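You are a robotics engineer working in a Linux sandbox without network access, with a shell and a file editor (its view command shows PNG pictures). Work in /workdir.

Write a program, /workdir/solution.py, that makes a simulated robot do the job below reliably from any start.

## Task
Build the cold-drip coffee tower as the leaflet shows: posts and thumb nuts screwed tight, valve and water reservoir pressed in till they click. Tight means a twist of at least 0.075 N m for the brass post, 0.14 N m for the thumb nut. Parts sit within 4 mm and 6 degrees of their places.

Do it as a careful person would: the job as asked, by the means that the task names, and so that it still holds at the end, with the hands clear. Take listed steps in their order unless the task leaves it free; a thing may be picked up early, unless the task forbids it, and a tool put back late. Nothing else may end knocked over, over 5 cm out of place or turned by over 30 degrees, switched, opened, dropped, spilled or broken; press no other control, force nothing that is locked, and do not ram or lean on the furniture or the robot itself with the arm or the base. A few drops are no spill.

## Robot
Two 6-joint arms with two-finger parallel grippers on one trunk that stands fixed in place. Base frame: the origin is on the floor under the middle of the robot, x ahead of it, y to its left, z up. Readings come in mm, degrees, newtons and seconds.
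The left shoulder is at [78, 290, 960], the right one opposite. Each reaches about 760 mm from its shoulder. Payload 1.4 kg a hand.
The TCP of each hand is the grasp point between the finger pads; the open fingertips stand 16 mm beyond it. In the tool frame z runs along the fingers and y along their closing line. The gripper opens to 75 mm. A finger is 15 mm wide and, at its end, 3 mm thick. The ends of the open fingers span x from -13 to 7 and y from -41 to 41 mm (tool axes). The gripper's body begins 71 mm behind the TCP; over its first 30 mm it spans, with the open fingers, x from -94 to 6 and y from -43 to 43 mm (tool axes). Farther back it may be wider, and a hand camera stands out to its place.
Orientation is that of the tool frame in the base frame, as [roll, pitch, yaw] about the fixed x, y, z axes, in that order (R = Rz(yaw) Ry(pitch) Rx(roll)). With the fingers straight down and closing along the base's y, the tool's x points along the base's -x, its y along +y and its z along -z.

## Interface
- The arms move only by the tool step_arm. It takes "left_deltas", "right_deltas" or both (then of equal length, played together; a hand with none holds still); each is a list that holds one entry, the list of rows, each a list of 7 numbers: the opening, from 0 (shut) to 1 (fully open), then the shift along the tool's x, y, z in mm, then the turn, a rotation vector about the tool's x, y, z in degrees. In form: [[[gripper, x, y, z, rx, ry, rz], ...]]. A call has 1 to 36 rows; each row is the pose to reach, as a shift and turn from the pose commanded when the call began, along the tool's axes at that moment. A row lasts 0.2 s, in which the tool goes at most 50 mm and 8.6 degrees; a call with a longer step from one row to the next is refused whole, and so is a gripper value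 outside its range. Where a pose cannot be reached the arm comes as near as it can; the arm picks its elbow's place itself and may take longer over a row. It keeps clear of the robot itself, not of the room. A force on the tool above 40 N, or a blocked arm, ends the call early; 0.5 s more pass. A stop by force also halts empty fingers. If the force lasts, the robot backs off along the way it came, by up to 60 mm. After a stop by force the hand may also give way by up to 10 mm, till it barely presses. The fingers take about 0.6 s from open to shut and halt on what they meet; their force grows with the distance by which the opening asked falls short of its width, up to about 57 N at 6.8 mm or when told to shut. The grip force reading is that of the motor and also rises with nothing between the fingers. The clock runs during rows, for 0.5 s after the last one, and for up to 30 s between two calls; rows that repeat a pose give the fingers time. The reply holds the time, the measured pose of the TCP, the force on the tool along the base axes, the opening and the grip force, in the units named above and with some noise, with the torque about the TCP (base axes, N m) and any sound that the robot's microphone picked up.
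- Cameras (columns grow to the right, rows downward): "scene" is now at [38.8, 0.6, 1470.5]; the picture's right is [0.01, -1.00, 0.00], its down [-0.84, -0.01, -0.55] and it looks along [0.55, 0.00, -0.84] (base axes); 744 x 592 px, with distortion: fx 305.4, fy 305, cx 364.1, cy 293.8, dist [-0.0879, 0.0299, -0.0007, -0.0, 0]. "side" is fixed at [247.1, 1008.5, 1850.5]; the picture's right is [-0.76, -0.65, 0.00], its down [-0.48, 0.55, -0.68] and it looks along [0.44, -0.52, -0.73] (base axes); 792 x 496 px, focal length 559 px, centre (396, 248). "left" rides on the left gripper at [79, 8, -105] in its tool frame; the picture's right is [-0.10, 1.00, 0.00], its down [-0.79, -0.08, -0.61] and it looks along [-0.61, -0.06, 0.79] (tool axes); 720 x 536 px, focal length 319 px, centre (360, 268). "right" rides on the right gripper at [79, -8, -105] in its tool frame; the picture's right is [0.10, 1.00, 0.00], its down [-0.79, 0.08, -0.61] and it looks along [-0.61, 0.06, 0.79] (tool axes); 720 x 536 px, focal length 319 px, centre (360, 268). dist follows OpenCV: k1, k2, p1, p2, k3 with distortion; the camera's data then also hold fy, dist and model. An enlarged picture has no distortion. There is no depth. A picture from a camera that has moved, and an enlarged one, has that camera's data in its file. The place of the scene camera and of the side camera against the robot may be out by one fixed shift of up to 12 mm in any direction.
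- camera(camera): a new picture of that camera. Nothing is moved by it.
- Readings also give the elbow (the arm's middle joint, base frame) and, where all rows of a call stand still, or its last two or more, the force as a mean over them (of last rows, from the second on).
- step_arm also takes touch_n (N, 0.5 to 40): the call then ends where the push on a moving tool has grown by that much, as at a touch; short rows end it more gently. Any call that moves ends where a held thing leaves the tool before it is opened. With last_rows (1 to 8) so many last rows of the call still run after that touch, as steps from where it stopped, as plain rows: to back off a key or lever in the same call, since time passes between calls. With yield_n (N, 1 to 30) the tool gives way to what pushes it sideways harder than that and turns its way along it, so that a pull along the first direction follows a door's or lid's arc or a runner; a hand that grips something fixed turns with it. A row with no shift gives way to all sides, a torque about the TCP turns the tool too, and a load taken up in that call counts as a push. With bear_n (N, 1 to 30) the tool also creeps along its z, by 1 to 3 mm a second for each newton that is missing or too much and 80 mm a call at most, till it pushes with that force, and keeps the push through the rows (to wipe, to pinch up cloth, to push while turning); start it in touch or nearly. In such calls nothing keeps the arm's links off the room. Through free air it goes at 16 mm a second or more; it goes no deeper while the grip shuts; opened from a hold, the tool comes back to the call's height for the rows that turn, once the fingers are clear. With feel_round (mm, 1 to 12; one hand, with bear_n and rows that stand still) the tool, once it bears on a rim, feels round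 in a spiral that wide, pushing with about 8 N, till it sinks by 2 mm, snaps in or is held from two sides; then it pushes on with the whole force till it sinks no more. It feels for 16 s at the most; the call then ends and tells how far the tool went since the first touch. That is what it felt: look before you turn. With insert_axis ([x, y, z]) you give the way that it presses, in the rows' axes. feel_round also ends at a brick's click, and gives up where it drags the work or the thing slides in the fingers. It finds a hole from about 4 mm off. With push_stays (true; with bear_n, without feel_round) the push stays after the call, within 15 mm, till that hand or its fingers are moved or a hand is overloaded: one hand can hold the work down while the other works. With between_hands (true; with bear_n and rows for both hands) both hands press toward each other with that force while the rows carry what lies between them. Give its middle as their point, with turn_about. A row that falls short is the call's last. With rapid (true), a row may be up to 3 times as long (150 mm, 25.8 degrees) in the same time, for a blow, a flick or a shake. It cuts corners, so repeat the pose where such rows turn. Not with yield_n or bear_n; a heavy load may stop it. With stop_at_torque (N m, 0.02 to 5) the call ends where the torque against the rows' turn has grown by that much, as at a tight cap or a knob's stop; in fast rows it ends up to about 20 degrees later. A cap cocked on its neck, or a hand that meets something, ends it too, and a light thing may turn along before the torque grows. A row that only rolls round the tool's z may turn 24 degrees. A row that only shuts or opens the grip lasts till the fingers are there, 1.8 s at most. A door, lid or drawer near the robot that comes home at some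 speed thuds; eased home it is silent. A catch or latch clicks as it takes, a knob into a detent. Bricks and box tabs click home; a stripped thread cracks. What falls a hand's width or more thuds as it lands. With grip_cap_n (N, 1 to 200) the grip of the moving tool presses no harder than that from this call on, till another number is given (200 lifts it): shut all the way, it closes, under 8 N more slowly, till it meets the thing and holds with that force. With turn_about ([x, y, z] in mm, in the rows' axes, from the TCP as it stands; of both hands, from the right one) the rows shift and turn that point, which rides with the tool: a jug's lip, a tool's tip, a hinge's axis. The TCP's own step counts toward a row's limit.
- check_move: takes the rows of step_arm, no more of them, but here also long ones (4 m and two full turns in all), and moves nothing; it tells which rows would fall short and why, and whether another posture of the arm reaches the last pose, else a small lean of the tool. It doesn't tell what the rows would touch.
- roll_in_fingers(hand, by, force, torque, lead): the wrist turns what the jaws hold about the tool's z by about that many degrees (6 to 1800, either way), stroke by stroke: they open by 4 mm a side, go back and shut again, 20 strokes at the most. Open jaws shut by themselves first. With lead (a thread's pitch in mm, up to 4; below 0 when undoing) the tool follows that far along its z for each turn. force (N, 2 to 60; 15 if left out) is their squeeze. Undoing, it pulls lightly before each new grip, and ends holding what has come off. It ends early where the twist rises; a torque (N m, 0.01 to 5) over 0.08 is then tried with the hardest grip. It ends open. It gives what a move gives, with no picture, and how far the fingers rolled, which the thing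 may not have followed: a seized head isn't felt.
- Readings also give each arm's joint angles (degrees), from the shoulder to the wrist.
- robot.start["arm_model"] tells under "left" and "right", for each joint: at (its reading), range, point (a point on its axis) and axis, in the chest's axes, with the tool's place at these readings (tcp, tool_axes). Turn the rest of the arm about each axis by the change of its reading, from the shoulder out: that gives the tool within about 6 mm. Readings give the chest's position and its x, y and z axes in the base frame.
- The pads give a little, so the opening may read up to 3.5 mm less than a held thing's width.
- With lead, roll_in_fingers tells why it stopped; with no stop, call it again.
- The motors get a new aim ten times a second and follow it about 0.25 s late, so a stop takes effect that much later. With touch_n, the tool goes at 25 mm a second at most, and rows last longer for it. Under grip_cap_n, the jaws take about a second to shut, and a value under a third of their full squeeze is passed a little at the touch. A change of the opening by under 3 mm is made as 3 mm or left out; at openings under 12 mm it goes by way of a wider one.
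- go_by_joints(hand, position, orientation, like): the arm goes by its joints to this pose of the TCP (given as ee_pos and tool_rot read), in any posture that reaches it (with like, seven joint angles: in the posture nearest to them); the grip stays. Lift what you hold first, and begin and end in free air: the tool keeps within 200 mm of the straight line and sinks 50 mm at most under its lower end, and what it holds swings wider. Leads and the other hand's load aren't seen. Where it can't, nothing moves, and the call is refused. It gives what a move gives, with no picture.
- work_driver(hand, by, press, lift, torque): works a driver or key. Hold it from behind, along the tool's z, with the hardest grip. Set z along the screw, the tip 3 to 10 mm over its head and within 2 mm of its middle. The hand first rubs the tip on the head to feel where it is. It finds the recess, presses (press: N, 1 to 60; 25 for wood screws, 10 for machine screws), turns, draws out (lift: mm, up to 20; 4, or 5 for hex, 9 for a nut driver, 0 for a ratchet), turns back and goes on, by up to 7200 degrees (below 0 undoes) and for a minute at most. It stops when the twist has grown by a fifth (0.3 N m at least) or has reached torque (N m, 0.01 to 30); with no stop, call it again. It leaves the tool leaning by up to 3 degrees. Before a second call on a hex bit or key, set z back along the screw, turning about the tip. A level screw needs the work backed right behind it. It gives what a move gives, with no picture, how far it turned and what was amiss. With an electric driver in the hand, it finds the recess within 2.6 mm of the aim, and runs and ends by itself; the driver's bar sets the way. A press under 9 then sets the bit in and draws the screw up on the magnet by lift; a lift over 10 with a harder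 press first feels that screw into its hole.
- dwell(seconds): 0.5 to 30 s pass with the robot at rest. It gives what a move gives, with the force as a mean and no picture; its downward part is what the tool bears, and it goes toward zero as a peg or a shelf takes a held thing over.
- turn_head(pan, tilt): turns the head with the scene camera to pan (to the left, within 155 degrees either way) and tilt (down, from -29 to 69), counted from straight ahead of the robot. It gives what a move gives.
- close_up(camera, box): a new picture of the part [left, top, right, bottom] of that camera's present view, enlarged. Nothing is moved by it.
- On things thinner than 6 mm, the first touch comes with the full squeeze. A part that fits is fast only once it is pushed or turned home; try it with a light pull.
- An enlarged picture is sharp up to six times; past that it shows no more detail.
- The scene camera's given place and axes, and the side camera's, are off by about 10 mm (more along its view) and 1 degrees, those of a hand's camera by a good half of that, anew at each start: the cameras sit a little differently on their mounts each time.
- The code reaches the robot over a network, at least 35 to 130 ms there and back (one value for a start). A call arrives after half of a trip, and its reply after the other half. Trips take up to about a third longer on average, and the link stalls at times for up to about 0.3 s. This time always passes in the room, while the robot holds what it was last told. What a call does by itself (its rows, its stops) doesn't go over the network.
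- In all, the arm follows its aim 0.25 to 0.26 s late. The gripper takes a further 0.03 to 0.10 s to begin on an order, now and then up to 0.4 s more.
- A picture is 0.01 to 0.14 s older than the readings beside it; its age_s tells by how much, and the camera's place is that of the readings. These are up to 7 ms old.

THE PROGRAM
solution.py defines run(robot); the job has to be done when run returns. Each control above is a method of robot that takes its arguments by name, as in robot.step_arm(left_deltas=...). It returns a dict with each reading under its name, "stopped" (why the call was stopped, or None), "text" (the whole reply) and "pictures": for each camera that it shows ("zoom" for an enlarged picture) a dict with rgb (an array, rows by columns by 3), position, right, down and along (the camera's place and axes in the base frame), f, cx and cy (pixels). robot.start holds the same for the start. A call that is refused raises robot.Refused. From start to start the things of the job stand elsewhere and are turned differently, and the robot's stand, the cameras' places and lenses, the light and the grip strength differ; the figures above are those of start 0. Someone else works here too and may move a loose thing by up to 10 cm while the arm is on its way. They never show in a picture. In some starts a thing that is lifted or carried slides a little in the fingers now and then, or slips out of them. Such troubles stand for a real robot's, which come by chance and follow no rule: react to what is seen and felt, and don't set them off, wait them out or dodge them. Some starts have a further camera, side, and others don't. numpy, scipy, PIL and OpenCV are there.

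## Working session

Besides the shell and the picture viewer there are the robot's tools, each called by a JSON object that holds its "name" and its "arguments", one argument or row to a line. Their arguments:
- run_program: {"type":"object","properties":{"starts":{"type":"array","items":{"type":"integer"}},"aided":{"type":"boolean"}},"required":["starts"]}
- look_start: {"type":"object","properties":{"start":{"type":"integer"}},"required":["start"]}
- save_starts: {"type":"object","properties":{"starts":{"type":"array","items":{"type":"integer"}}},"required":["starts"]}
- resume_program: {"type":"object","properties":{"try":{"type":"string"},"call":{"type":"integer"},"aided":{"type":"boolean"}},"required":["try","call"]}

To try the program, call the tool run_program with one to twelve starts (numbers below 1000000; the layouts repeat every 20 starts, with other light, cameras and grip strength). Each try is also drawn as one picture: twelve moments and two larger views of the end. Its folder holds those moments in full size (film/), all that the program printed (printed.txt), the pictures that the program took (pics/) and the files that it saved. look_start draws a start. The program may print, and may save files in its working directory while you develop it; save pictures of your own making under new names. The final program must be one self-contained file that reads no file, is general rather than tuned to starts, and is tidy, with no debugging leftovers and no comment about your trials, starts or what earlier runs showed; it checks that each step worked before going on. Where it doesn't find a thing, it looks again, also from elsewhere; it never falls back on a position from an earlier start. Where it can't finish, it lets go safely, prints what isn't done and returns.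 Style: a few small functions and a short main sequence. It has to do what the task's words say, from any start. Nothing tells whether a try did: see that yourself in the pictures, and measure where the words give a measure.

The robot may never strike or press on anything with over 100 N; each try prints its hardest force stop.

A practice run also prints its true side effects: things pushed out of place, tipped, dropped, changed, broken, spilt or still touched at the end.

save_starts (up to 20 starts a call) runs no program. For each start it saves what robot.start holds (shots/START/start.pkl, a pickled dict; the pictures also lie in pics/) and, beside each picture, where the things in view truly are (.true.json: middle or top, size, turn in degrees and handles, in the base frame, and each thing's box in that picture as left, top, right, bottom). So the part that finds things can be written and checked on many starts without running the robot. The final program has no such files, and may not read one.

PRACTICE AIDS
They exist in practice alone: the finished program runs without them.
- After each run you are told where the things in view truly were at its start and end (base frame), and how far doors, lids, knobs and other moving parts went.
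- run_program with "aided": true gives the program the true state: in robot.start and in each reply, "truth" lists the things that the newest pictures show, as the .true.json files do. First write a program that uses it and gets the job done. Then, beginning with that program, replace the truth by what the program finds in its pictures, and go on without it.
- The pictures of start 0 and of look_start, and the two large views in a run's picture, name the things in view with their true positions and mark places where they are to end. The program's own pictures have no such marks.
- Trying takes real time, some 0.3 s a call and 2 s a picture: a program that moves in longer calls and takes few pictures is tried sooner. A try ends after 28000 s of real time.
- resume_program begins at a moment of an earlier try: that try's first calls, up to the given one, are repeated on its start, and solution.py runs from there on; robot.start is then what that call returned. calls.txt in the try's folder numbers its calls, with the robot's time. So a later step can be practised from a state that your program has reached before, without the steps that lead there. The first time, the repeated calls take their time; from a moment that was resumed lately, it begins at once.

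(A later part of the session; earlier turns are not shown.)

```bash
cd /workdir/dev/src; cat 45_cell.py 50_grips.py
```

```text
# ---------------------------------------------------------------- the work cell

PARKED = np.array([-60.0, -20, 70, 60, 90, 0])
CALIBRATION_POSES = [(340, 0, 65, 0), (340, -30, 50, 35), (290, -10, 80, -25), (350, 35, 60, 25), (400, 40, 40, -30),
                     (470, 0, 40, 0)]  # distance from the shoulder, heading, dip and roll


class Cell:
    """The robot and all that is known to be round it."""

    def __init__(self, robot):
        self.robot = robot
        self.arms = [Arm(robot, "left", 1), Arm(robot, "right", -1)]
        self.head = Body("scene", T=given_pose(robot.start["pictures"]["scene"]))
        self.furniture, self.parts = [Body("trunk", TRUNK, np.eye(4))], []

    def other(self, arm):
        return self.arms[arm is self.arms[0]]

    @property
    def base(self):
        return self.named("base")[0]

    def named(self, name):
        return [part for part in self.parts if part.name == name]

    @property
    def movables(self):
        return self.parts + self.arms[0].bodies + self.arms[1].bodies

    def view(self, camera, point=None, radius=0):
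        """A new picture; if a point is given, an enlarged one of what lies within the radius of it."""
        if point is None:
            return View(self.robot.camera(camera=camera.name)["pictures"][camera.name], camera)
        lens = self.robot.start["pictures"][camera.name]
        size, P = np.array(lens["rgb"].shape[1::-1]), apply(inv(camera.world), point)
        depth, (k1, k2) = max(P[2], 1), lens.get("dist", (0, 0))[:2]
        r2 = P[:2] @ P[:2] / depth ** 2
        half = size * np.clip(lens["f"] * radius * length(P) / depth ** 2 / size[1], 1 / 12, 1 / 2.2)
        centre = np.clip([lens["cx"], lens["cy"]] + lens["f"] * P[:2] / depth * (1 + k1 * r2 + k2 * r2 ** 2), half, size - half)
        box = [int(x) for x in np.r_[centre - half, centre + half]]
        return View(self.robot.close_up(camera=camera.name, box=box)["pictures"]["zoom"], camera)

    def refit(self, views, freedoms, doubt=1.5, reach=6.0):
        """Fits the cameras, which may be off by doubt mm, and the bodies that are given a freedom, to the views."""
        unknowns = [Unknown(body, spread, apply(body.T @ inv(body.world), body.middle)) for body, spread in freedoms.items()]
        cameras = [view.camera for view in views]
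        for arm in self.arms:
            if arm.camera in cameras:
                arm.frame.T = arm.root
                unknowns.append(Unknown(arm.frame, [doubt] * 3 + [doubt / 5] * 3, arm.hand.world[:3, 3]))
        if self.head in cameras:
            unknowns.append(Unknown(self.head, [0.1] * 3 + [0.02] * 3))
        return fit(itertools.product(views, self.parts), unknowns, self.movables, reach)

    def look(self, arm, point, freedoms, reach=6.0):
        """Refits to pictures of the point from the arm's own camera, and from the others that have it in view."""
        views = [self.view(arm.camera), self.view(self.head, point, 130)]
        helper = self.other(arm).camera
        if angle_between(apply(inv(helper.world), point), UP) < 42:
            views.append(self.view(helper, point, 95))
        return self.refit(views, freedoms, reach / 4, reach)

    def clearance(self, arm, postures, gap, ignore=(), caution=3):
        """For each posture, the least distance of the arm and its load from anything else."""
        load = [arm.held] if arm.held and arm.held not in ignore else []
        probes, own = [], []
        for q in postures:
            arm.show(q, gap)
            tip = np.vstack([arm.hand.skin(caution)] + [body.skin() for body in arm.fingers + load])
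            own.append(min((link.distance(tip[::5, :3], 100) - tip[::5, 3]).min() for link in arm.links[:2]))
            probes.append(np.vstack([tip] + [link.skin(caution + 3) for link in arm.links[1:]]))
        arm.show(arm.posture, arm.gap)
        rows = np.vstack(probes)
        others = [b for b in self.furniture + self.movables if b not in arm.bodies + load and b not in ignore]
        distance = np.min([body.distance(rows[:, :3], 120) for body in others], 0) - rows[:, 3]
        return np.minimum(distance.reshape(len(probes), -1).min(1), own)

    def is_free(self, arm, path, room):
        """Whether a path keeps room mm clear, or near its ends about as much as they have themselves."""
        clear = self.clearance(arm, path, max(arm.gap, arm.opening))
        run = np.r_[0, np.cumsum(np.abs(np.diff(path, axis=0)) @ JOINT_LEVERS)]
        wanted = np.minimum(clear[0] + 0.05 * run, clear[-1] + 0.05 * (run[-1] - run)) - 3
        return (clear >= np.minimum(wanted, room)).all()

    def route(self, arm, goal, room):
        """A free path of postures: the straight one, or else the shortest of some random detours."""
        drawn_back = np.r_[(arm.posture[0] + goal[0]) / 2, -5, 85, 40, 90, 0]
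        detours = [[]]
        for count in [1] * 60 + [2] * 140:
            middles = [arm.posture + share * (goal - arm.posture) for share in np.sort(DICE.random(count))]
            detours.append([q + DICE.random() * (drawn_back - q) * [0, 1, 1, 1, 1, 1] + DICE.normal(0, 9 * count, 6) for q in middles])
        ways = [np.array([arm.posture, *vias, goal]) for vias in detours if all(joint_margin(q) > 7 for q in vias)]
        for way in sorted(ways, key=lambda way: length(np.diff(way, axis=0) * JOINT_LEVERS).sum()):
            if self.is_free(arm, densely(way, 120), room) and self.is_free(arm, densely(way, 20), room):
                return densely(way, 40)[1:]
        raise NoWay(f"no free way for the {arm.name} arm")

    def travel(self, arm, goal, room=20.0):
        if goal is None:
            raise Trouble(f"the {arm.name} arm cannot reach that far")
        arm.follow(self.route(arm, goal, room), 45 if arm.held else 75, free=True)

    def park(self, arm):
        if length(arm.posture - PARKED) > 5:
            self.travel(arm, PARKED)

    def calibrate(self, arm):
        """Learns the arm's errors from pictures of the parts, taken in several postures."""
        ahead, doubt = unit((np.mean([part.middle for part in self.parts], 0) - arm_root(arm.side)) * [1, 1, 0]), 15.0
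        for distance, heading, dip, roll in CALIBRATION_POSES:
            T = tool_pose(arm_root(arm.side) + distance * ahead, bearing(ahead) + heading * arm.side, dip, roll * arm.side)
            postures = (arm.posture_for(shift(0, 0, z) @ T, 8) for z in range(-50, 200, 25))
            q = next((q for q in postures if q is not None and self.clearance(arm, [q], 75)[0] > 25 + 2 * doubt), None)
            if q is not None:
                self.travel(arm, q, 20 + 2 * doubt)
                if agreement(self.refit([self.view(arm.camera)], {}, doubt, 3 * doubt)) > 0.45:
                    arm.learn()
                    doubt = max(doubt / 3, 2.5)
                arm.frame.T = arm.root
        if len(arm.samples) < 3:
            raise Trouble(f"the {arm.name} hand's camera does not recognise the parts")

    def fit_mount(self, arm):
        """Finds where the camera sits on its hand, from the outline of the fingers at two openings."""
        sightings = []
        for opening in (20, 75):
            arm.spread(opening)
            outlines = [Body("outline", [Wire(FINGER_OUTLINE * [1, side, 1])], shift(0, side * arm.gap / 2, 0), arm.hand) for side in (1, -1)]
            sightings += itertools.product([self.view(arm.camera)], outlines)
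        fit(sightings, [Unknown(arm.camera, [8, 8, 8, 0.5, 0.5, 0.5])], [], 25)


# ---------------------------------------------------------------- choosing grips

Grip = collections.namedtuple("Grip", "tool width cost")  # the tool's pose in the part's frame
Reach = collections.namedtuple("Reach", "cost arm grip tool away")  # a grip put on a part; open fingers come from away

# Where a round part may be pinched: height, diameter, and how far from the TCP toward the fingertips.
PINCHES = {
    "post": [(70, 15.8, 2), (45, 15.8, 2), (125, 11, 2), (170, 11, 2)],
    "flask": [(26, 64, 2)],
    "chamber": [(45, 52, 2)],
    "filter": [(34, 11, 9), (38, 11, 8), (2, 43, 6)],
    "spreader": [(14.5, 54, 8), (3.5, 42.6, 9)],
    "nut": [(14.5, 21.8, 7)],
    "valve": [(38, 32, 6), (43, 32, 9), (27, 32, 9), (12, 13, 9)],
    "reservoir": [(55, 58, 2), (75, 58, 6), (41, 58, 6), (7, 15.4, 9)],
    "cover": [(25, 16, 9), (13, 60, 9), (8, 60, 8)],
}
PICK_LIFT, RELEASE = 35, 8
DIPS = (-90, -60, -45, -30, -15, 0, 10, 20, 30, 38, 45, 52, 60, 75, 90)


def pinch(point, heading, dip, roll, depth):
    return tool_pose(point, heading, dip, roll) @ shift(0, 0, -depth)


def gripper(T, gap):
    hand = Body("hand", PALM, T)
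    return [hand] + [Body("finger", solids, shift(0, side * gap / 2, 0), hand) for solids, side in zip(FINGERS, (1, -1))]


def apart(bodies, others):
    rows = np.vstack([body.skin() for body in bodies])
    return min((other.distance(rows[:, :3], 60) - rows[:, 3]).min() for other in others)


@functools.cache
def grips(name):
    """The grips that a part allows, the best first."""
    if name in PINCHES:
        found = [Grip(pinch((0, 0, height), 0, dip, roll, depth), width, 6 * rank + abs(dip - 45) / 8 + roll / 60)
                 for rank, (height, width, depth) in enumerate(PINCHES[name]) for dip in DIPS for roll in (0, 180)]
    else:
        found = [Grip(pinch((x, y, 6), heading, 0, roll, 0), 12, abs(heading - 90) / 15 + abs(x) / 6)
                 for x, y in ((0, -32 if name == "wide shelf" else -23), (45, -10), (-45, -10))
                 for heading in (50, 70, 90, 110, 130) for roll in (90, -90)]
        found += [Grip(pinch((x, 0, 2.8 + 9.5 * np.cos(np.radians(dip - 45))), heading, dip, 0, 9), 30, x / 20 + abs(dip - 70) / 15)
                  for x in (58, 74) for heading in (0, 180) for dip in (45, 60, 75, 90)]
    part = Body(name, SHAPES[name], np.eye(4))
    return sorted((g for g in found if apart(gripper(g.tool, g.width + 3), [part]) > 0.8), key=lambda g: g.cost)


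@functools.cache
def symmetries(name):
    return [pose(rot("z", angle)) for angle in range(0, 360, 10 if name in PINCHES else 180)]


def open_gap(grip, spare=14):
    return min(grip.width + spare, 75)


def held_grip(arm):
    return Grip(inv(arm.held.T), arm.gap + 0.6, 0)


@contextlib.contextmanager
def supposing(thing, **values):
    """Gives attributes other values for a while."""
    before = {key: getattr(thing, key) for key in values}
    vars(thing).update(values)
    try:
        yield
    finally:
        vars(thing).update(before)


@contextlib.contextmanager
def posed(arm, q, gap):
    """Shows the arm in another posture for a while."""
    arm.show(q, gap)
    try:
        yield
    finally:
        arm.show(arm.posture, arm.gap)


def strain(postures):
    """A cost that grows as postures near the joint limits or bend the wrist aside."""
    if any(q is None for q in postures):
        return np.inf
    return 30 / min(joint_margin(q) for q in postures) + abs(postures[0][4] - 90) / 20 + abs(postures[0][5]) / 60


def find_reach(cell, arm, grip, part, place, lift, spare):
    """The easiest free way to have this grip on the part at a place, and lift mm above it."""
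    tools = [place @ S @ grip.tool for S in symmetries(part.name)]
    postures = [[arm.posture_for(shift(0, 0, z) @ T, 2.5) for z in (0, lift)] for T in tools]
    costs = [strain(pair) for pair in postures]
    free = functools.partial(cell.clearance, arm, caution=6, ignore=cell.other(arm).bodies)
    with supposing(part, T=place, parent=None), supposing(arm, held=None):
        for k in np.argsort(costs)[:np.isfinite(costs).sum()]:
            if free(postures[k][:1], open_gap(grip, spare))[0] < 1.2:
                continue
            with supposing(part, T=shift(0, 0, -1000)):
                if free(postures[k][1:], grip.width + 3)[0] < 1.2:
                    continue
            for away in 50 * unit([UP - 2 * tools[k][:3, 2], -tools[k][:3, 2], UP]):
                way = [arm.posture_for(shift(away * share) @ tools[k], 2.5) for share in (0.15, 0.35, 0.65, 1)]
                if strain(way) < np.inf and (free(way, open_gap(grip, spare)) > [1.2, 1.2, 2, 4]).all():
                    return Reach(costs[k] + grip.cost / 2, arm, grip, tools[k], away)


def find_meeting(cell, part, give, take):
    """Where one hand can pass the part to the other: the giver's posture, and the taker's Reach."""
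    giver, taker, back = give.arm, take.arm, shift(0, 0, -50)
    holding = [body for z in (0, -20) for body in gripper(give.grip.tool @ shift(0, 0, z), open_gap(give.grip))]
    tools = [S @ take.grip.tool for S in symmetries(part.name)]
    gaps = [apart(gripper(T, open_gap(take.grip)) + gripper(T @ shift(0, 0, -20), take.grip.width), holding) for T in tools]
    roomy = [(T, gap) for T, gap in zip(tools, gaps) if gap > 5]
    choices = []
    for R, (T, gap) in zip(Rotation.random(2000, 0).as_matrix(), itertools.cycle(roomy)):
        place = pose(R, DICE.uniform((330, -80, 980), (480, 80, 1100))) @ shift(-part.solids[0].box.mean(0))
        if (place @ T)[0, 2] > -0.2 and (place @ give.grip.tool)[0, 2] > -0.2:
            pairs = [[arm.posture_for(place @ tool @ step, 8) for step in (np.eye(4), back)]
                     for arm, tool in ((giver, give.grip.tool), (taker, T))]
            choices.append((sum(map(strain, pairs)) + 150 / gap, place, place @ T, pairs))
    for cost, place, tool, (giving, taking) in sorted(choices, key=lambda choice: choice[0])[:40]:
        if cost < np.inf and cell.clearance(giver, giving, 75, taker.bodies + [part]).min() > 25:
            with posed(giver, giving[0], give.grip.width), supposing(part, T=place, parent=None), supposing(taker, held=None):
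                others = [body for body in cell.parts + cell.furniture if body is not part]
                if (cell.clearance(taker, taking, open_gap(take.grip)).min() > 1.2 and apart([part], others) > 25
                        and cell.clearance(taker, taking, 75, giver.fingers + [giver.hand, part]).min() > 25):
                    return giving[0], Reach(cost, taker, take.grip, tool, -50 * tool[:3, 2])


def plan_grips(cell, part, goal, lift):
    """The grips that bring the part to its goal, first to last; from one to the next it is handed over."""
    def reaches(*where):
        found = (find_reach(cell, arm, grip, part, *where) for grip in grips(part.name) for arm in cell.arms)
        return (reach for reach in found if reach)

    def cheapest(reaches, count):
        return [reach for arm in cell.arms for reach in sorted((r for r in reaches if r.arm is arm), key=lambda r: r.cost)[:count]]

    starts = [Reach(0, arm, held_grip(arm), None, None) for arm in cell.arms if arm.held is part]
    ends, direct = [], []
    for end in reaches(goal, lift, RELEASE):
        ends.append(end)
        start = not starts and find_reach(cell, end.arm, end.grip, part, part.world, PICK_LIFT, 14)
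        direct += [start._replace(cost=start.cost + end.cost)] if start else []
        if direct and min(reach.cost for reach in direct) < end.grip.cost + 5:
            break
    if direct:
        return [min(direct, key=lambda reach: reach.cost)]
    pairs = list(itertools.product(starts or cheapest(list(reaches(part.world, PICK_LIFT, 14)), 8), cheapest(ends, 12)))
    plans = [[start, end] for start, end in pairs if start.arm is not end.arm]
    plans += [[start, Reach(30 + 10 * DICE.random(), cell.other(end.arm), grip, None, None), end]
              for start, end in pairs if start.arm is end.arm for grip in grips(part.name)]
    meetings, best = {}, (np.inf, None)
    for plan in sorted(plans, key=lambda plan: sum(reach.cost for reach in plan)):
        cost = sum(reach.cost for reach in plan)
        if cost + 12 * (len(plan) - 1) > best[0] or len(meetings) > (40 if best[1] else 300):
            break
        for give, take in zip(plan, plan[1:]):
            key = give.arm.name, id(give.grip), id(take.grip)
            if key not in meetings and cost < np.inf:
                meetings[key] = find_meeting(cell, part, give, take)
            cost += meetings[key][1].cost if meetings.get(key) else np.inf
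        best = min(best, (cost, plan), key=lambda choice: choice[0])
    return best[1]
```

```bash
cd /workdir/dev/src; cat 70_handling.py 80_fastening.py 90_main.py; cd ..; cat lab.py exp1.py
```

```text
# ---------------------------------------------------------------- handling the parts

Seat = collections.namedtuple("Seat", "height rest gates")

# A part's height over the base's top, how much higher it rests till it is screwed or pressed home,
# and the heights over its seat at which it meets something that it has to be lined up with.
SEATS = {"post": Seat(0, 4, [11.5]), "flask": Seat(0, 0, [6]), "wide shelf": Seat(88, 0, [136, 116]),
         "chamber": Seat(85, 0, [15]), "filter": Seat(104, 5, [47]), "spreader": Seat(144, 0, [7]),
         "narrow shelf": Seat(204, 0, [20]), "nut": Seat(216, 4, [8]), "valve": Seat(194, 3, [22]),
         "reservoir": Seat(225, 3, [17]), "cover": Seat(303, 0, [7])}

# How far a part may have shifted (mm) and turned (degrees) since it was last seen.
HELD, RESTING, NUDGED = np.array([2, 1, 2, 2, 3, 2]), np.array([2, 2, 2, 2, 2, 2]), np.array([0.7, 0.7, 0.05, 0.05, 0.05, 0.5])


def watch(cell, arm, point):
    """Brings the other hand to where its camera sees the point from another side."""
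    helper, seen_along = cell.other(arm), bearing(point - arm.camera.world[:3, 3])
    choices = []
    for heading, dip, distance in itertools.product(range(-110, 111, 10), (30, 42, 55, 70), (220, 280, 350, 430)):
        T = tool_pose(point, heading, dip) @ shift(-CAMERA_IN_TOOL - distance * unit([-0.3, 0, 1]))
        q = helper.posture_for(T, 6)
        if q is not None:
            choices.append((distance / 100 + 5 * abs(np.cos(np.radians(heading - seen_along))) + strain([q]) / 4, T, q))
    near = point + arc(0, 0, 12)[::6] @ np.eye(3)[:2]
    for _, T, q in sorted(choices, key=lambda choice: choice[0]):
        hidden = any(body.hides(near, apply(T, CAMERA_IN_TOOL), 2).any() for body in arm.bodies)
        if not hidden and cell.clearance(helper, [q], 75)[0] > 50:
            helper.opening = 75.0
            with contextlib.suppress(NoWay):
                return cell.travel(helper, q)


def sight(cell, arm, part, freedom, point=None):
    """Measures a part's pose anew, and the base's with it."""
    for reach in (6, 18):
        before = part.T, cell.base.T
        freedoms = {cell.base: NUDGED, part: np.multiply(freedom, reach / 6)}
        match = cell.look(arm, part.middle if point is None else point, freedoms, reach)[part]
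        if match.share > 0.4 or match.points < 20:
            return
        part.T, cell.base.T = before
    raise Trouble(f"the {part.name} is not where it was expected")


def grasp(arm, grip, force=30):
    arm.grip(force)
    if not -5 < arm.gap - grip.width < 3:
        arm.spread(open_gap(grip))
        raise Trouble(f"the {arm.name} hand did not get its grip")


def pick(cell, part, reach):
    arm, before = reach.arm, part.world
    arm.opening = min(reach.grip.width + 30, 75)
    cell.travel(arm, arm.posture_for(shift(reach.away) @ reach.tool))
    sight(cell, arm, part, 2 * NUDGED)
    if length(part.world[:3, 3] - before[:3, 3]) > 5:
        raise Trouble(f"the {part.name} has been moved")
    arm.opening = open_gap(reach.grip)
    tool = part.world @ inv(before) @ reach.tool
    arm.glide(shift(reach.away / 2) @ tool, 15, free=True)
    arm.home_in(tool, 10)
    grasp(arm, reach.grip)
    arm.held = part
    part.attach(arm.hand)
    arm.glide(shift(0, 0, PICK_LIFT) @ arm.hand.world, 8)


def hand_over(cell, part, giver, take):
    """Passes the part to the other hand."""
    sight(cell, giver, part, HELD)
    give = Reach(0, giver, held_grip(giver), None, None)
    meeting = find_meeting(cell, part, give, take)
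    if not meeting:
        raise Trouble(f"the hands cannot meet at the {part.name}")
    taker, take = take.arm, meeting[1]
    with posed(giver, meeting[0], giver.gap):
        local = inv(part.world) @ take.tool
    cell.travel(giver, meeting[0])
    taker.opening = open_gap(take.grip)
    cell.travel(taker, taker.posture_for(shift(take.away) @ take.tool))
    for back in (18, 0):
        sight(cell, taker, part, HELD)
        taker.home_in(part.world @ local @ shift(0, 0, -back), 12)
    grasp(taker, take.grip)
    giver.spread(open_gap(give.grip))
    giver.held, taker.held = None, part
    part.attach(taker.hand)
    giver.glide(giver.hand.world @ shift(0, 0, -50), 12)
    cell.park(giver)
    sight(cell, taker, part, HELD)


def fetch(cell, part, goal, lift):
    """Gets the part into a hand that can take it to its goal, and returns that hand's Reach there."""
    for arm in cell.arms:
        reach = arm.held is part and find_reach(cell, arm, held_grip(arm), part, goal, lift, RELEASE)
        if reach:
            return reach
    plan = plan_grips(cell, part, goal, lift)
    if not plan:
        raise Trouble(f"no grip brings the {part.name} to its place")
    if plan[0].arm.held is not part:
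        pick(cell, part, plan[0])
    for give, take in zip(plan, plan[1:]):
        hand_over(cell, part, give.arm, take)
    arm = plan[-1].arm
    return find_reach(cell, arm, held_grip(arm), part, goal, lift, RELEASE) or find_reach(cell, arm, plan[-1].grip, part, goal, lift, RELEASE)


def seat_of(cell, part, x):
    """The pose of the part in the tower, turned as little from its present one as its symmetry allows."""
    seat, R = cell.base.world @ shift(x, 0, BASE_TOP + SEATS[part.name].height), part.world[:3, :3]
    if part.name in PINCHES:
        return pose(swing(R[:, 2], seat[:3, 2]) @ R, seat[:3, 3])
    return min((seat @ S for S in symmetries(part.name)), key=lambda T: length(turn_vector(R.T @ T[:3, :3])))


def off_seat(cell, part, x):
    """How far the part is beside its seat and over it (mm), and how far it is turned from it (degrees)."""
    miss = inv(seat_of(cell, part, x)) @ part.world
    ends = np.outer([-1, 1], [0 if part.name in PINCHES else POST_SPAN, 0, 0])
    return length((apply(miss, ends) - ends)[:, :2]).max(), miss[2, 3], length(turn_vector(miss))


def hold_over(cell, arm, x, offset, pace, free):
    """Moves the held part to an offset from its seat."""
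    arm.glide(shift(offset) @ seat_of(cell, arm.held, x) @ inv(arm.held.T), pace, free)


def pass_gate(cell, arm, x, gate, rest):
    """Lowers the held part through a gate, lining it up on the way; where it catches, lifts it and tries again."""
    part = arm.held
    for attempt in range(14):
        aim = np.r_[DICE.normal(0, 0.08 * attempt, 2), 0]
        for height in (18, 12, 7, 3.5):
            hold_over(cell, arm, x, aim + (gate + height) * UP, 6, True)
            if height == 12:
                sight(cell, arm, part, HELD, part.world[:3, 3])
        if off_seat(cell, part, x)[0] < 1.6 + 0.2 * attempt:
            hold_over(cell, arm, x, aim + max(gate - 9, rest - 1.5) * UP, 3, False)
            sight(cell, arm, part, HELD, part.world[:3, 3])
            aside, height, turned = off_seat(cell, part, x)
            if height < max(gate - 4, (gate + rest) / 2) and aside < 3 and turned < 4:
                return
    raise Trouble(f"the {part.name} does not go in")


def set_in(cell, part, x):
    """Fetches a part and lowers it onto its seat; returns the Reach of the hand that still holds it."""
    seat = SEATS[part.name]
    lift = seat.gates[0] + 20
    reach = fetch(cell, part, shift(0, 0, seat.rest) @ seat_of(cell, part, x), lift)
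    arm = reach.arm
    cell.travel(arm, arm.posture_for(shift(0, 0, lift) @ reach.tool))
    watch(cell, arm, seat_of(cell, part, x)[:3, 3] + seat.gates[0] * UP)
    sight(cell, arm, part, HELD, part.world[:3, 3])
    for gate in seat.gates:
        pass_gate(cell, arm, x, gate, seat.rest)
    for height in np.arange(seat.rest - 1.5, seat.gates[-1] - 9, 36)[::-1]:
        hold_over(cell, arm, x, height * UP, 6, False)
        sight(cell, arm, part, HELD, part.world[:3, 3])
    return reach


def let_go(cell, reach):
    arm = reach.arm
    arm.held.attach(cell.base)
    arm.held = None
    arm.spread(open_gap(reach.grip, RELEASE))
    arm.glide(shift(reach.away) @ arm.hand.world, 10)


# ---------------------------------------------------------------- screwing and pressing

Sweep = collections.namedtuple("Sweep", "score arm grip headings")


def find_hold(cell, arm):
    """A pose in which the shut fingertips touch the base, with the hand well over to its own side."""
    choices = []
    for x, y, heading, dip in itertools.product((-58, -35, 0, 35, 58), (-34, 34), range(-90, 91, 15), (35, 42, 55, 70)):
        T = tool_pose(apply(cell.base.world, (x, y, BASE_TOP)), heading, dip) @ shift(-FINGERTIP)
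        postures = [arm.posture_for(shift(0, 0, z) @ T, 4) for z in (8, 30)]
        choices.append((strain(postures) - arm.side * (T[1, 3] + apply(T, WRIST_IN_TOOL)[1]) / 20, T, postures))
    for cost, T, postures in sorted(choices, key=lambda choice: choice[0]):
        if cost < np.inf and cell.clearance(arm, postures, 0, cell.other(arm).bodies, 13).min() > 4:
            return T


def find_sweep(cell, arm, part):
    """The grip with which a standing part can be turned farthest in one stroke, and the headings it passes."""
    best, headings = Sweep(0, arm, None, []), np.arange(150, -151, -6)
    for grip in grips(part.name):
        postures = [arm.posture_for(pose(rot("z", h), part.world[:3, 3]) @ grip.tool, 6) for h in headings]
        free = np.array([q is not None and abs(q[4] - 90) < 68 and q[2] > 38 for q in postures])
        if 6 * free.sum() - grip.cost > max(best.score, 20):
            free[free] = cell.clearance(arm, list(itertools.compress(postures, free)), open_gap(grip), (), 12) > 2.5
            run = max((list(run) for ok, run in itertools.groupby(range(len(free)), free.__getitem__) if ok), key=len, default=[])
            if 6 * len(run) - grip.cost > best.score:
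                best = Sweep(6 * len(run) - grip.cost, arm, grip, headings[run])
    return best


def plan_screwing(cell, part):
    """The best Sweep of one hand, and the pose in which the other holds the base down meanwhile."""
    plans = []
    for helper in cell.arms:
        hold = find_hold(cell, helper)
        if hold is not None:
            with posed(helper, helper.posture_for(hold), 0):
                plans.append((find_sweep(cell, cell.other(helper), part), hold))
    if not any(sweep.score for sweep, _ in plans):
        raise Trouble(f"no room to turn the {part.name}")
    return max(plans, key=lambda plan: plan[0].score)


def swing_round(sweep, part, headings, pace, free):
    """Moves the hand round the part's axis through the headings."""
    arm = sweep.arm
    path = [arm.posture_for(pose(rot("z", h), part.world[:3, 3]) @ sweep.grip.tool, -1) for h in headings]
    if any(q is None for q in path):
        raise Trouble(f"the {arm.name} arm cannot turn the {part.name}")
    arm.follow(path, pace, free)


def twist_on(arm, part):
    """The clockwise torque (N m) that the hand puts on the part, from how far the joints give way sideways."""
    J = jacobian(arm.side, arm.posture, apply(inv(arm.frame.T), part.middle))
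    return np.linalg.solve(J.T, STIFFNESS * arm.yielded * [1, 0, 0, 0, 1, 1])[5]


def hold_down(cell, arm, hold):
    """Presses the base onto the table with the shut fingertips."""
    arm.opening = 0.0
    cell.travel(arm, arm.posture_for(shift(0, 0, 30) @ hold))
    sight(cell, arm, cell.base, NUDGED)
    arm.glide(shift(0, 0, 5) @ hold, 10, free=True)
    arm.glide(hold, 4)
    arm.send([arm.posture] * 6, push=12)


def take_hold(cell, sweep, part):
    """Puts the open fingers round the part and tries the stroke, to learn the arm's errors along it."""
    arm, headings, middle = sweep.arm, sweep.headings, len(sweep.headings) // 2
    arm.opening = open_gap(sweep.grip)
    tool = pose(rot("z", headings[middle]), part.world[:3, 3]) @ sweep.grip.tool
    cell.travel(arm, arm.posture_for(tool @ shift(0, 0, -50)))
    sight(cell, arm, part, NUDGED / 4)
    arm.glide(tool, 12, free=True)
    for leg in (headings[middle:], headings[middle:][::-1], headings[:middle][::-1]):
        swing_round(sweep, part, leg, 60, True)
        sight(cell, arm, part, NUDGED / 4)
        arm.learn()


def stroke(sweep, part):
    """Turns the part clockwise by one sweep and swings back; returns the twist felt where the wrist is straightest."""
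    arm, headings = sweep.arm, sweep.headings
    straight = max(3, np.abs(headings - bearing(part.middle - arm_root(arm.side))).argmin())
    arm.grip(200)
    swing_round(sweep, part, headings[:straight + 1], 60, False)
    twist = twist_on(arm, part)
    swing_round(sweep, part, headings[straight:], 60, False)
    arm.spread(open_gap(sweep.grip))
    swing_round(sweep, part, headings[::-1], 100, True)
    return twist


def screw(cell, part, x):
    """Screws a part down stroke by stroke, till the fingers slip on it at more than the twist asked for."""
    sweep, hold = plan_screwing(cell, part)
    arm, helper = sweep.arm, cell.other(sweep.arm)
    hold_down(cell, helper, hold)
    take_hold(cell, sweep, part)
    twists = []
    while len(twists) * np.ptp(sweep.headings) < 360 * (5 if part.name == "post" else 7):
        twists.append(stroke(sweep, part))
    part.T = inv(cell.base.world) @ seat_of(cell, part, x)
    swing_round(sweep, part, sweep.headings[:len(sweep.headings) // 2], 60, True)
    arm.glide(arm.hand.world @ shift(0, 0, -50), 15)
    helper.send([helper.posture] * 5)
    helper.glide(shift(0, 0, 30) @ helper.hand.world, 10)


def press_home(cell, arm, x):
    """Presses the held part straight down, harder and harder, till it clicks."""
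    arm.grip(45)
    q = arm.posture_for(seat_of(cell, arm.held, x) @ inv(arm.held.T), -1)
    for push in (8, 14, 20, 26, 31):
        reply = arm.send([q] * 4, push)
        print(push, off_seat(cell, arm.held, x), [line for line in reply["text"].splitlines() if "click" in line or "sound" in line])
        if "click" in reply["text"]:
            break
    arm.send([q] * 8)


# ---------------------------------------------------------------- the job

# The leaflet's steps: each part, and where along the base it goes.
STEPS = [("post", -POST_SPAN), ("post", POST_SPAN), ("flask", 0), ("wide shelf", 0), ("chamber", 0), ("filter", 0),
         ("spreader", 0), ("narrow shelf", 0), ("nut", -POST_SPAN), ("nut", POST_SPAN), ("valve", 0), ("reservoir", 0),
         ("cover", 0)]


def mount(cell, part, x):
    reach = set_in(cell, part, x)
    if part.name in ("valve", "reservoir"):
        press_home(cell, reach.arm, x)
    let_go(cell, reach)
    sight(cell, reach.arm, part, RESTING, part.world[:3, 3] + 20 * UP)
    print(part.name, np.round(off_seat(cell, part, x), 1))
    for arm in (cell.other(reach.arm), reach.arm):
        cell.park(arm)
    if part.name in ("post", "nut"):
        screw(cell, part, x)
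        for arm in cell.arms:
            cell.park(arm)
"""dev harness: logging, overlays, state pickles"""
from dv import *
import tower,time,os,traceback
LOG=[];N=[0]
class Spy:
    def __init__(s,robot): s.r=robot;s.start=robot.start;s.Refused=robot.Refused;s.truth=robot.start.get('truth');s.t=robot.start.get('time_s',0)
    def __getattr__(s,k):
        def f(**a):
            r=getattr(s.r,k)(**a);N[0]+=1;s.last=r
            if r.get('truth'): s.truth=r['truth']
            if 'time_s' in r: s.t=r['time_s']
            if r.get('stopped'): print(f'[{N[0]}] STOPPED',r['stopped'])
            for key in r:
                if 'sound' in key or 'hear' in key: print(f'[{N[0]}]',key,r[key])
            return r
        return f
def state(cell):
    B=cell.parts+cell.furniture+[b for a in cell.arms for b in (a.hand,)]
    ix=lambda b:None if b is None else B.index(b)
    return dict(n=N[0],head=cell.head.T,parts=[(b.name,b.T,ix(b.parent)) for b in cell.parts],furn=[(b.name,b.world) for b in cell.furniture],
      extra={k:v for k,v in vars(cell).items() if isinstance(v,(int,float,str,np.ndarray))},
      arms=[dict({k:v for k,v in vars(a).items() if isinstance(v,(float,int,np.ndarray)) or k=='samples'},cam=a.camera.T,fr=a.frame.T,held=ix(a.held)) for a in cell.arms])
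def save(cell,tag):
    pickle.dump(dict(state(cell),start={k:v for k,v in cell.robot.start.items() if k!='pictures'},lens={c:dict(p,rgb=p['rgb'].shape) for c,p in cell.robot.start['pictures'].items()}),open(f'{tag}.pkl','wb'))
    print(f'== {tag}: call {N[0]} t={cell.robot.t} wall={time.time()-T0:.0f}')
class Fake:
    Refused=Exception;t=0
def restore(robot,path):
    S=pickle.load(open(path,'rb'));robot=robot or Fake()
    robot.start=dict(S['start'],pictures={c:dict(p,rgb=np.zeros(p['rgb'],np.uint8)) for c,p in S['lens'].items()})
    cell=Cell(robot);cell.head.T=S['head'];N[0]=S['n'];vars(cell).update(S['extra'])
    cell.parts=[Body(n,SHAPES[n],T) for n,T,_ in S['parts']];cell.furniture=[Body(n,FURNITURE.get(n,TRUNK),T) for n,T in S['furn']]
    B=cell.parts+cell.furniture+[a.hand for a in cell.arms]
    for b,(_,_,p) in zip(cell.parts,S['parts']): b.parent=None if p is None else B[p]
    for a,d in zip(cell.arms,S['arms']):
        d=dict(d);a.camera.T=d.pop('cam');a.frame.T=d.pop('fr');h=d.pop('held');vars(a).update(d);a.held=None if h is None else B[h];a.show(a.posture,a.gap)
    return cell
T0=time.time()
_step=Arm.step
def step(a,rows,**o):
    r=_step(a,rows,**o);n=a.name
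    LOG.append(dict(n=N[0],t=r['time_s'],arm=n,rows=len(rows),cmd=a.command,read=a.reading,j=np.delete(r[n+'_joint angles'],2),pos=r[n+'_ee_pos'],way=a.way.copy(),gap=a.gap,hand=a.hand.world,F=r.get(n+'_mean force',r[n+'_wrist_force']),M=r[n+'_ft_torque'],grip=r[n+'_finger_force']))
    l=LOG[-1]
    with open('moves.txt','a') as f: print(l['n'],l['t'],n[0],len(rows),'p',l['hand'][:3,3].round(1),'lag',None if l['cmd'] is None else l['cmd']-l['read'],''.join('-0+'[int(w)+1] for w in a.way),'bias',np.r_[a.sag,a.drag],'gap',a.gap,l['grip'],'F',l['F'],l['M'],file=f)
    return r
Arm.step=step
_refit=Cell.refit
def refit(cell,views,freedoms,*a,**k):
    before={b:b.T.copy() for b in freedoms};hands=[x.hand.world for x in cell.arms];S=state(cell)
    m=_refit(cell,views,freedoms,*a,**k)
    with open('moves.txt','a') as f:
        print(N[0],'LOOK %.2f'%agreement(m),[v.camera.name for v in views],*[f'{x.name} {x.hand.world[:3,3]-h[:3,3]} {length(turn_vector(x.hand.world@inv(h))):.2f}' for x,h in zip(cell.arms,hands) if x.camera in [v.camera for v in views]],
          *[f'| {b.name} {m[b].points},{m[b].share:.2f} {b.T[:3,3]-T[:3,3]} {turn_vector(b.T@inv(T))}' for b,T in before.items() if b in m],file=f)
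    for i,v in enumerate(views):
        cv2.imwrite(f'v{N[0]:04d}{v.camera.name[0]}{i}.jpg',overlay(v,cell.parts,cell.movables,1),[1,88])
    return m
Cell.refit=refit
def true_cell(robot,run):
    cell=Cell(robot)
    for a in cell.arms: a.follow(densely([a.posture,PARKED],40),75)
    D,cell.parts,cam,V=world(run);cell.head.T=cam.T
    m=([t for t in truth(int(run.split('start')[1])) if 'menu' in t['name']]+[dict(centre=[380,611],yaw=-104)])[0]
    T=pose(rot('z',m['yaw']+98),(*m['centre'][:2],TABLE))@shift(-84,-217,0)
    cell.furniture+=[Body(n,s,T) for n,s in FURNITURE.items()]
    return cell
def tell(cell,*names):
    print('   truth',[(NAME[t['name']],t['centre'],t['yaw'],t['tilt']) for t in cell.robot.truth or [] if NAME.get(t['name']) in names])
def guarded(f):
    def run(robot):
        try: f(Spy(robot))
        except Exception: print(traceback.format_exc()[-900:])
        pickle.dump(LOG,open('log.pkl','wb'))
    return run
def raw(a,Q,**k):
    o=inv(forward(a.side,a.command));rows=[]
    for q in Q:
        a.command=q;s=o@forward(a.side,q);rows.append([*s[:3,3],*turn_vector(s)])
    return a.step(rows,**k)
def direct(cell,part,goal,lift,arms=None):
    best=(np.inf,)
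    for a in arms or cell.arms:
        for g in sorted(grips(part.name),key=lambda g:g.cost):
            if g.cost+4>best[0]: break
            c2,r2=find_reach(cell,a,part,goal,g,lift,8)
            if r2 is None: continue
            c1,r1=find_reach(cell,a,part,part.world,g,35,8)
            if c1+c2+g.cost<best[0]: best=(c1+c2+g.cost,r1,r2)
    return best
def desc(r): return f'{r.arm.name} w{r.grip.width} at{r.grip.tool[:3,3].round()} head {bearing(r.tool[:3,2]):.0f} dip {angle_between(r.tool[:3,2],UP)-90:.0f}'
def look3(cell,a,point,free):
    return cell.refit([cell.view(a.camera),cell.view(cell.other(a).camera,point,80),cell.view(cell.head,point,100)],free)
def upright(part,goal):
    return pose(swing(part.world[:3,2],UP)@part.world[:3,:3],goal[:3,3])
def where(part,goal): return f'off {part.world[:3,3]-goal[:3,3]} tilt {angle_between(part.world[:3,2],UP):.1f}'
START=int(os.getcwd().split('start')[-1]) if 'start' in os.getcwd() else None
def latest(tag,start=None):
    import glob;return sorted(glob.glob(f'/workdir/runs/*_start{start or START}/{tag}.pkl'))[-1]
def note(*a):
    with open('moves.txt','a') as f: print(N[0],'##',*a,file=f)
_off=tower.off_seat
def off_seat(cell,part,x):
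    r=_off(cell,part,x);note(part.name,'aside %.1f height %.1f turned %.1f'%r);return r
tower.off_seat=off_seat
_stroke=tower.stroke
def stroke(sw,p):
    t=_stroke(sw,p);note('twist %.2f'%t,np.ptp(sw.headings),sw.grip.width,*(truth_of(CELL[0],p) if WATCH else ()));return t
tower.stroke=stroke;CELL=[];WATCH=[]
def truth_of(cell,p):
    cell.view(cell.head,p.middle,130)
    t=min((t for t in cell.robot.truth or [] if NAME.get(t['name'])==p.name),key=lambda t:length(t['centre']-p.middle),default=None)
    return (t['centre'],t['yaw'],t['tilt']) if t else ()
_plan=tower.plan_grips
def plan_grips(cell,p,*a):
    t=time.process_time();plan=_plan(cell,p,*a)
    note('PLAN',p.name,'%.1fs'%(time.process_time()-t),plan and [(r.arm.name,round(r.cost),r.grip.width,round(r.grip.tool[2,3]),round(angle_between(r.grip.tool[:3,2],UP)-90)) for r in plan]);return plan
tower.plan_grips=plan_grips
from lab import *
@guarded
def run(robot):
    cell=true_cell(robot,f'006_start{START}');CELL.append(cell)
    for a in cell.arms: cell.fit_mount(a);cell.calibrate(a);cell.park(a)
    for k,(n,x) in enumerate(STEPS):
        save(cell,f's{k}');WATCH[:]=[1]*(n=='nut')
        mount(cell,next(p for p in cell.named(n) if p.parent is None),x)
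```

```bash
cd /workdir/dev; cat dv.py mv.sh build.sh t25.py; ls ../runs/019_start13 | head -30; ls ../shots/0 ../shots/0/pics; cat ../shots/0/pics/000_scene.true.json | head -c 3500
```

```text
"""offline helpers"""
import pickle,sys,cv2,numpy as np
sys.path.insert(0,'/workdir/dev')
from tower import *
np.set_printoptions(precision=2,suppress=True,linewidth=170)
NAME={'drip tower base':'base','wide-holed shelf':'wide shelf','narrow-holed shelf':'narrow shelf','coffee flask':'flask','amber brewing chamber':'chamber','steel filter':'filter','drip spreader':'spreader','reservoir cover':'cover','brass post':'post','thumb nut':'nut','drip valve':'valve','water reservoir':'reservoir','parts block':'block'}
def load(run):
    D=pickle.load(open(f'/workdir/runs/{run}/data.pkl','rb'))
    for d in D: d['path']=f'/workdir/runs/{run}/'+d['file']
    return D,pickle.load(open(f'/workdir/runs/{run}/truth.pkl','rb'))
def pic(d): return dict(d['pic'],rgb=cv2.imread(d['path'])[...,::-1])
def true_body(t):
    n=NAME[t['name']]
    R=rot('z',t['yaw'])@rot('y',t['tilt'])
    return Body(n,SHAPES[n],pose(R,t['centre'])@shift(0,0,-t['size'][2]/2))
def overlay(view,bodies,others,k=2,crop=None,size=None):
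    im=cv2.resize(view.rgb[...,::-1],None,fx=k,fy=k,interpolation=cv2.INTER_CUBIC)
    px=[]
    for b in bodies:
        o=Outline(view,b,others)
        if len(o)<3: continue
        o.match_each(1.2);t=o.errors(.9)[2]
        if crop is b: px=o.pixels
        for p,w in zip(o.pixels,t):
            c=tuple(int(x) for x in np.round(((p+.5)*k-.5)*8))
            cv2.circle(im,c,8,(0,255,0) if w>.4 else (255,0,255),-1,cv2.LINE_AA,3)
    if len(px):
        lo,hi=px.min(0),px.max(0);c=(lo+hi)/2*k;r=(hi-lo).max()*k/2+12*k
        im=cv2.getRectSubPix(im,(int(2*r),int(2*r)),tuple(c))
    if size: im=cv2.resize(im,(size,int(size*im.shape[0]/im.shape[1])),interpolation=cv2.INTER_AREA)
    return im
def mosaic(ims,cols,out):
    h=max(i.shape[0] for i in ims);w=max(i.shape[1] for i in ims)
    W=np.zeros((h*((len(ims)+cols-1)//cols),w*cols,3),np.uint8)
    for k,i in enumerate(ims): W[k//cols*h:k//cols*h+i.shape[0],k%cols*w:k%cols*w+i.shape[1]]=i
    cv2.imwrite('/workdir/pics/'+out,W)
SIDE={'left':1,'right':-1}
def readT(r,h): return pose(Rotation.from_euler('xyz',r[h+'_tool_rot'],degrees=True).as_matrix(),r[h+'_ee_pos'])
BLOCKS={'006_start13':([569,-290,757],-89),'006_start1':([496,-222,757],-96),'006_start10':([539,-398,757],-92)}
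def world(run):
    D,tr=load(run)
    B=[true_body(t) for t in tr if t['name'] in NAME and t['name']!='parts block']
    B.append(true_body(dict(name='parts block',centre=BLOCKS[run][0],yaw=BLOCKS[run][1],tilt=0,size=[0,0,34])))
    cam=Body('cam',T=given_pose(D[1]['pic']))
    V=[View(pic(d),cam) for d in D if d['tag'] in NAME]
    fit(itertools.product(V,B),[Unknown(cam,[10,10,10,1,1,1])],B,25)
    for b in B:
        if abs(b.T[2,2])<.5:
            best=None;T0=b.T.copy();m=b.middle
            for a in range(0,360,15):
                b.T=about(m,rot('z',a))@T0
                s=np.mean([o.votes(5)[0].max() for o in (Outline(v,b,[]) for v in V) if len(o)>30])
                if best is None or s>best[0]: best=(s,b.T.copy(),a)
            b.T=best[1]
    U=[Unknown(cam,[10,10,10,1,1,1])]+[Unknown(b,[.5,.5,.3,.1,.1,.5] if b.T[2,2]>.5 else [1,1,.3,.1,.1,20],b.middle) for b in B]
    fit(itertools.product(V,B),U,B,4)
    return D,B,cam,V
from truths import truth
def undist(p):
    K=np.array([[p['f'],0,p['cx']-.5],[0,p['fy'],p['cy']-.5],[0,0,1]]);K2=K.copy();K2[1,1]=p['f']
    return dict(p,rgb=cv2.undistort(p['rgb'],K,np.array(p['dist']),None,K2))
#!/bin/bash
# mv.sh [from] [to] [run]: compact moves log of the newest run
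R=${3:-$(ls -d /workdir/runs/* | tail -1)}
awk -v a=${1:-0} -v b=${2:-99999} '$1>=a && $1<=b' $R/moves.txt | sed -E 's/ bias \[[^]]*\]//; s/  +/ /g; s/\[ /[/g; s/ \]/]/g; s/, / /g; s/([ [-])0\.([0-9])/\1.\2/g'
#!/bin/bash
cat /workdir/dev/src/*.py > /workdir/dev/tower.py
from lab import *
cell=restore(None,'/workdir/runs/011_start13/cal.pkl')
for a in cell.arms:
    a.errors=np.zeros((4,6));q,t,w,T=a.samples.pop();a.reading,a.torques,a.way=q,t,w;a.frame.T=np.eye(4);a.hand.T=T;a.learn();print(a.errors);a.posture=PARKED;a.show(PARKED,75)
ORDER=[('post',-75),('post',75),('flask',0),('wide shelf',0),('chamber',0),('filter',0),('spreader',0),('narrow shelf',0),('nut',-75),('nut',75),('valve',0),('reservoir',0),('cover',0)]
for n,x in ORDER:
    p=next(p for p in cell.named(n) if p.parent is None);s=SEATS[n];t=time.time();goal=seat_of(cell,p,x)
    plan=plan_grips(cell,p,shift(0,0,s.rest)@goal,s.gates[0]+20)
    print(n,len(grips(n)),'%.1fs'%(time.time()-t),plan and [(r.arm.name,round(r.cost),r.grip.width,round(r.grip.tool[2,3]),round(angle_between(r.grip.tool[:3,2],UP)-90)) for r in plan])
    p.T=goal;p.attach(cell.base)
    if n in('post','nut'):
        t=time.time();sw,hold=plan_screwing(cell,p);print('   %.1fs'%(time.time()-t),sw.arm.name,sw.grip.tool[2,3].round(),round(angle_between(sw.grip.tool[:3,2],UP)-90),sw.headings[[0,-1]],hold[:3,3],bearing(hold[:3,2]))
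calls.txt
film
film.png
log.pkl
moves.txt
pics
printed.txt
s0.pkl
s1.pkl
s2.pkl
s3.pkl
s4.pkl
s5.pkl
solution.py
v0008l0.jpg
v0010l0.jpg
v0012l0.jpg
v0014l0.jpg
v0016l0.jpg
v0018l0.jpg
v0025r0.jpg
v0027r0.jpg
v0029r0.jpg
v0031r0.jpg
v0033r0.jpg
v0035r0.jpg
v0039r0.jpg
v0039s1.jpg
v0050l2.jpg
v0050r0.jpg
../shots/0:
pics
start.pkl

../shots/0/pics:
000_left.json
000_left.png
000_left.true.json
000_right.json
000_right.png
000_right.true.json
000_scene.json
000_scene.png
000_scene.true.json
000_side.json
000_side.png
000_side.true.json
{"time_s": 0.0, "things": [{"name": "drip tower base", "centre": [637.0, 41.0, 755.0], "size": [190.0, 100.0, 31.0], "yaw": -98.0, "tilt": 0, "foot_top_z": [740.0, 771.0], "box": [318, 242, 384, 278]}, {"name": "wide-holed shelf", "centre": [512.0, 39.0, 746.0], "size": [180.0, 72.0, 12.0], "yaw": -98.0, "tilt": 0, "foot_top_z": [740.0, 752.0], "box": [319, 283, 383, 307]}, {"name": "narrow-holed shelf", "centre": [362.0, -55.0, 746.0], "size": [180.0, 56.0, 12.0], "yaw": 62.0, "tilt": 0, "foot_top_z": [740.0, 752.0], "box": [354, 324, 419, 364]}, {"name": "coffee flask", "centre": [407.0, 155.0, 777.0], "size": [64.0, 64.0, 75.0], "yaw": -158.0, "tilt": 0, "foot_top_z": [740.0, 815.0], "box": [292, 308, 318, 338]}, {"name": "amber brewing chamber", "centre": [454.0, 301.0, 773.0], "size": [52.0, 52.0, 66.0], "yaw": 19.0, "tilt": 0, "foot_top_z": [740.0, 806.0], "box": [239, 302, 264, 315]}, {"name": "steel filter", "centre": [440.0, -137.0, 759.0], "size": [43.0, 43.0, 38.0], "yaw": -101.0, "tilt": 0, "foot_top_z": [740.0, 778.0], "box": [407, 310, 423, 325]}, {"name": "drip spreader", "centre": [621.0, 204.0, 749.0], "size": [54.0, 54.0, 19.0], "yaw": -122.0, "tilt": 0, "foot_top_z": [740.0, 759.0]}, {"name": "brass post", "centre": [564.0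, -237.0, 876.0], "size": [16.0, 16.0, 224.0], "yaw": -105.0, "tilt": 0, "foot_top_z": [764.0, 988.0], "box": [443, 219, 470, 279]}, {"name": "thumb nut", "centre": [495.0, -208.0, 776.0], "size": [22.0, 22.0, 24.0], "yaw": -105.0, "tilt": 0, "foot_top_z": [764.0, 788.0], "box": [436, 290, 444, 301]}, {"name": "brass post", "centre": [548.0, -299.0, 876.0], "size": [16.0, 16.0, 224.0], "yaw": -105.0, "tilt": 0, "foot_top_z": [764.0, 988.0], "box": [465, 225, 498, 284]}, {"name": "thumb nut", "centre": [478.0, -271.0, 776.0], "size": [22.0, 22.0, 24.0], "yaw": -105.0, "tilt": 0, "foot_top_z": [764.0, 788.0], "box": [459, 296, 468, 306]}, {"name": "drip valve", "centre": [516.0, -126.0, 766.0], "size": [32.0, 32.0, 48.0], "yaw": -105.0, "tilt": 0, "foot_top_z": [742.0, 790.0], "box": [404, 281, 417, 296]}, {"name": "water reservoir", "centre": [454.0, 116.0, 769.0], "size": [58.0, 58.0, 85.0], "yaw": 154.0, "tilt": 90, "foot_top_z": [737.0, 801.0], "box": [308, 293, 336, 319]}, {"name": "parts block", "centre": [536.0, -208.0, 757.0], "size": [220.0, 130.0, 34.0], "yaw": -105.0, "tilt": 0, "foot_top_z": [740.0, 774.0], "box": [395, 261, 478, 317]}]}
```

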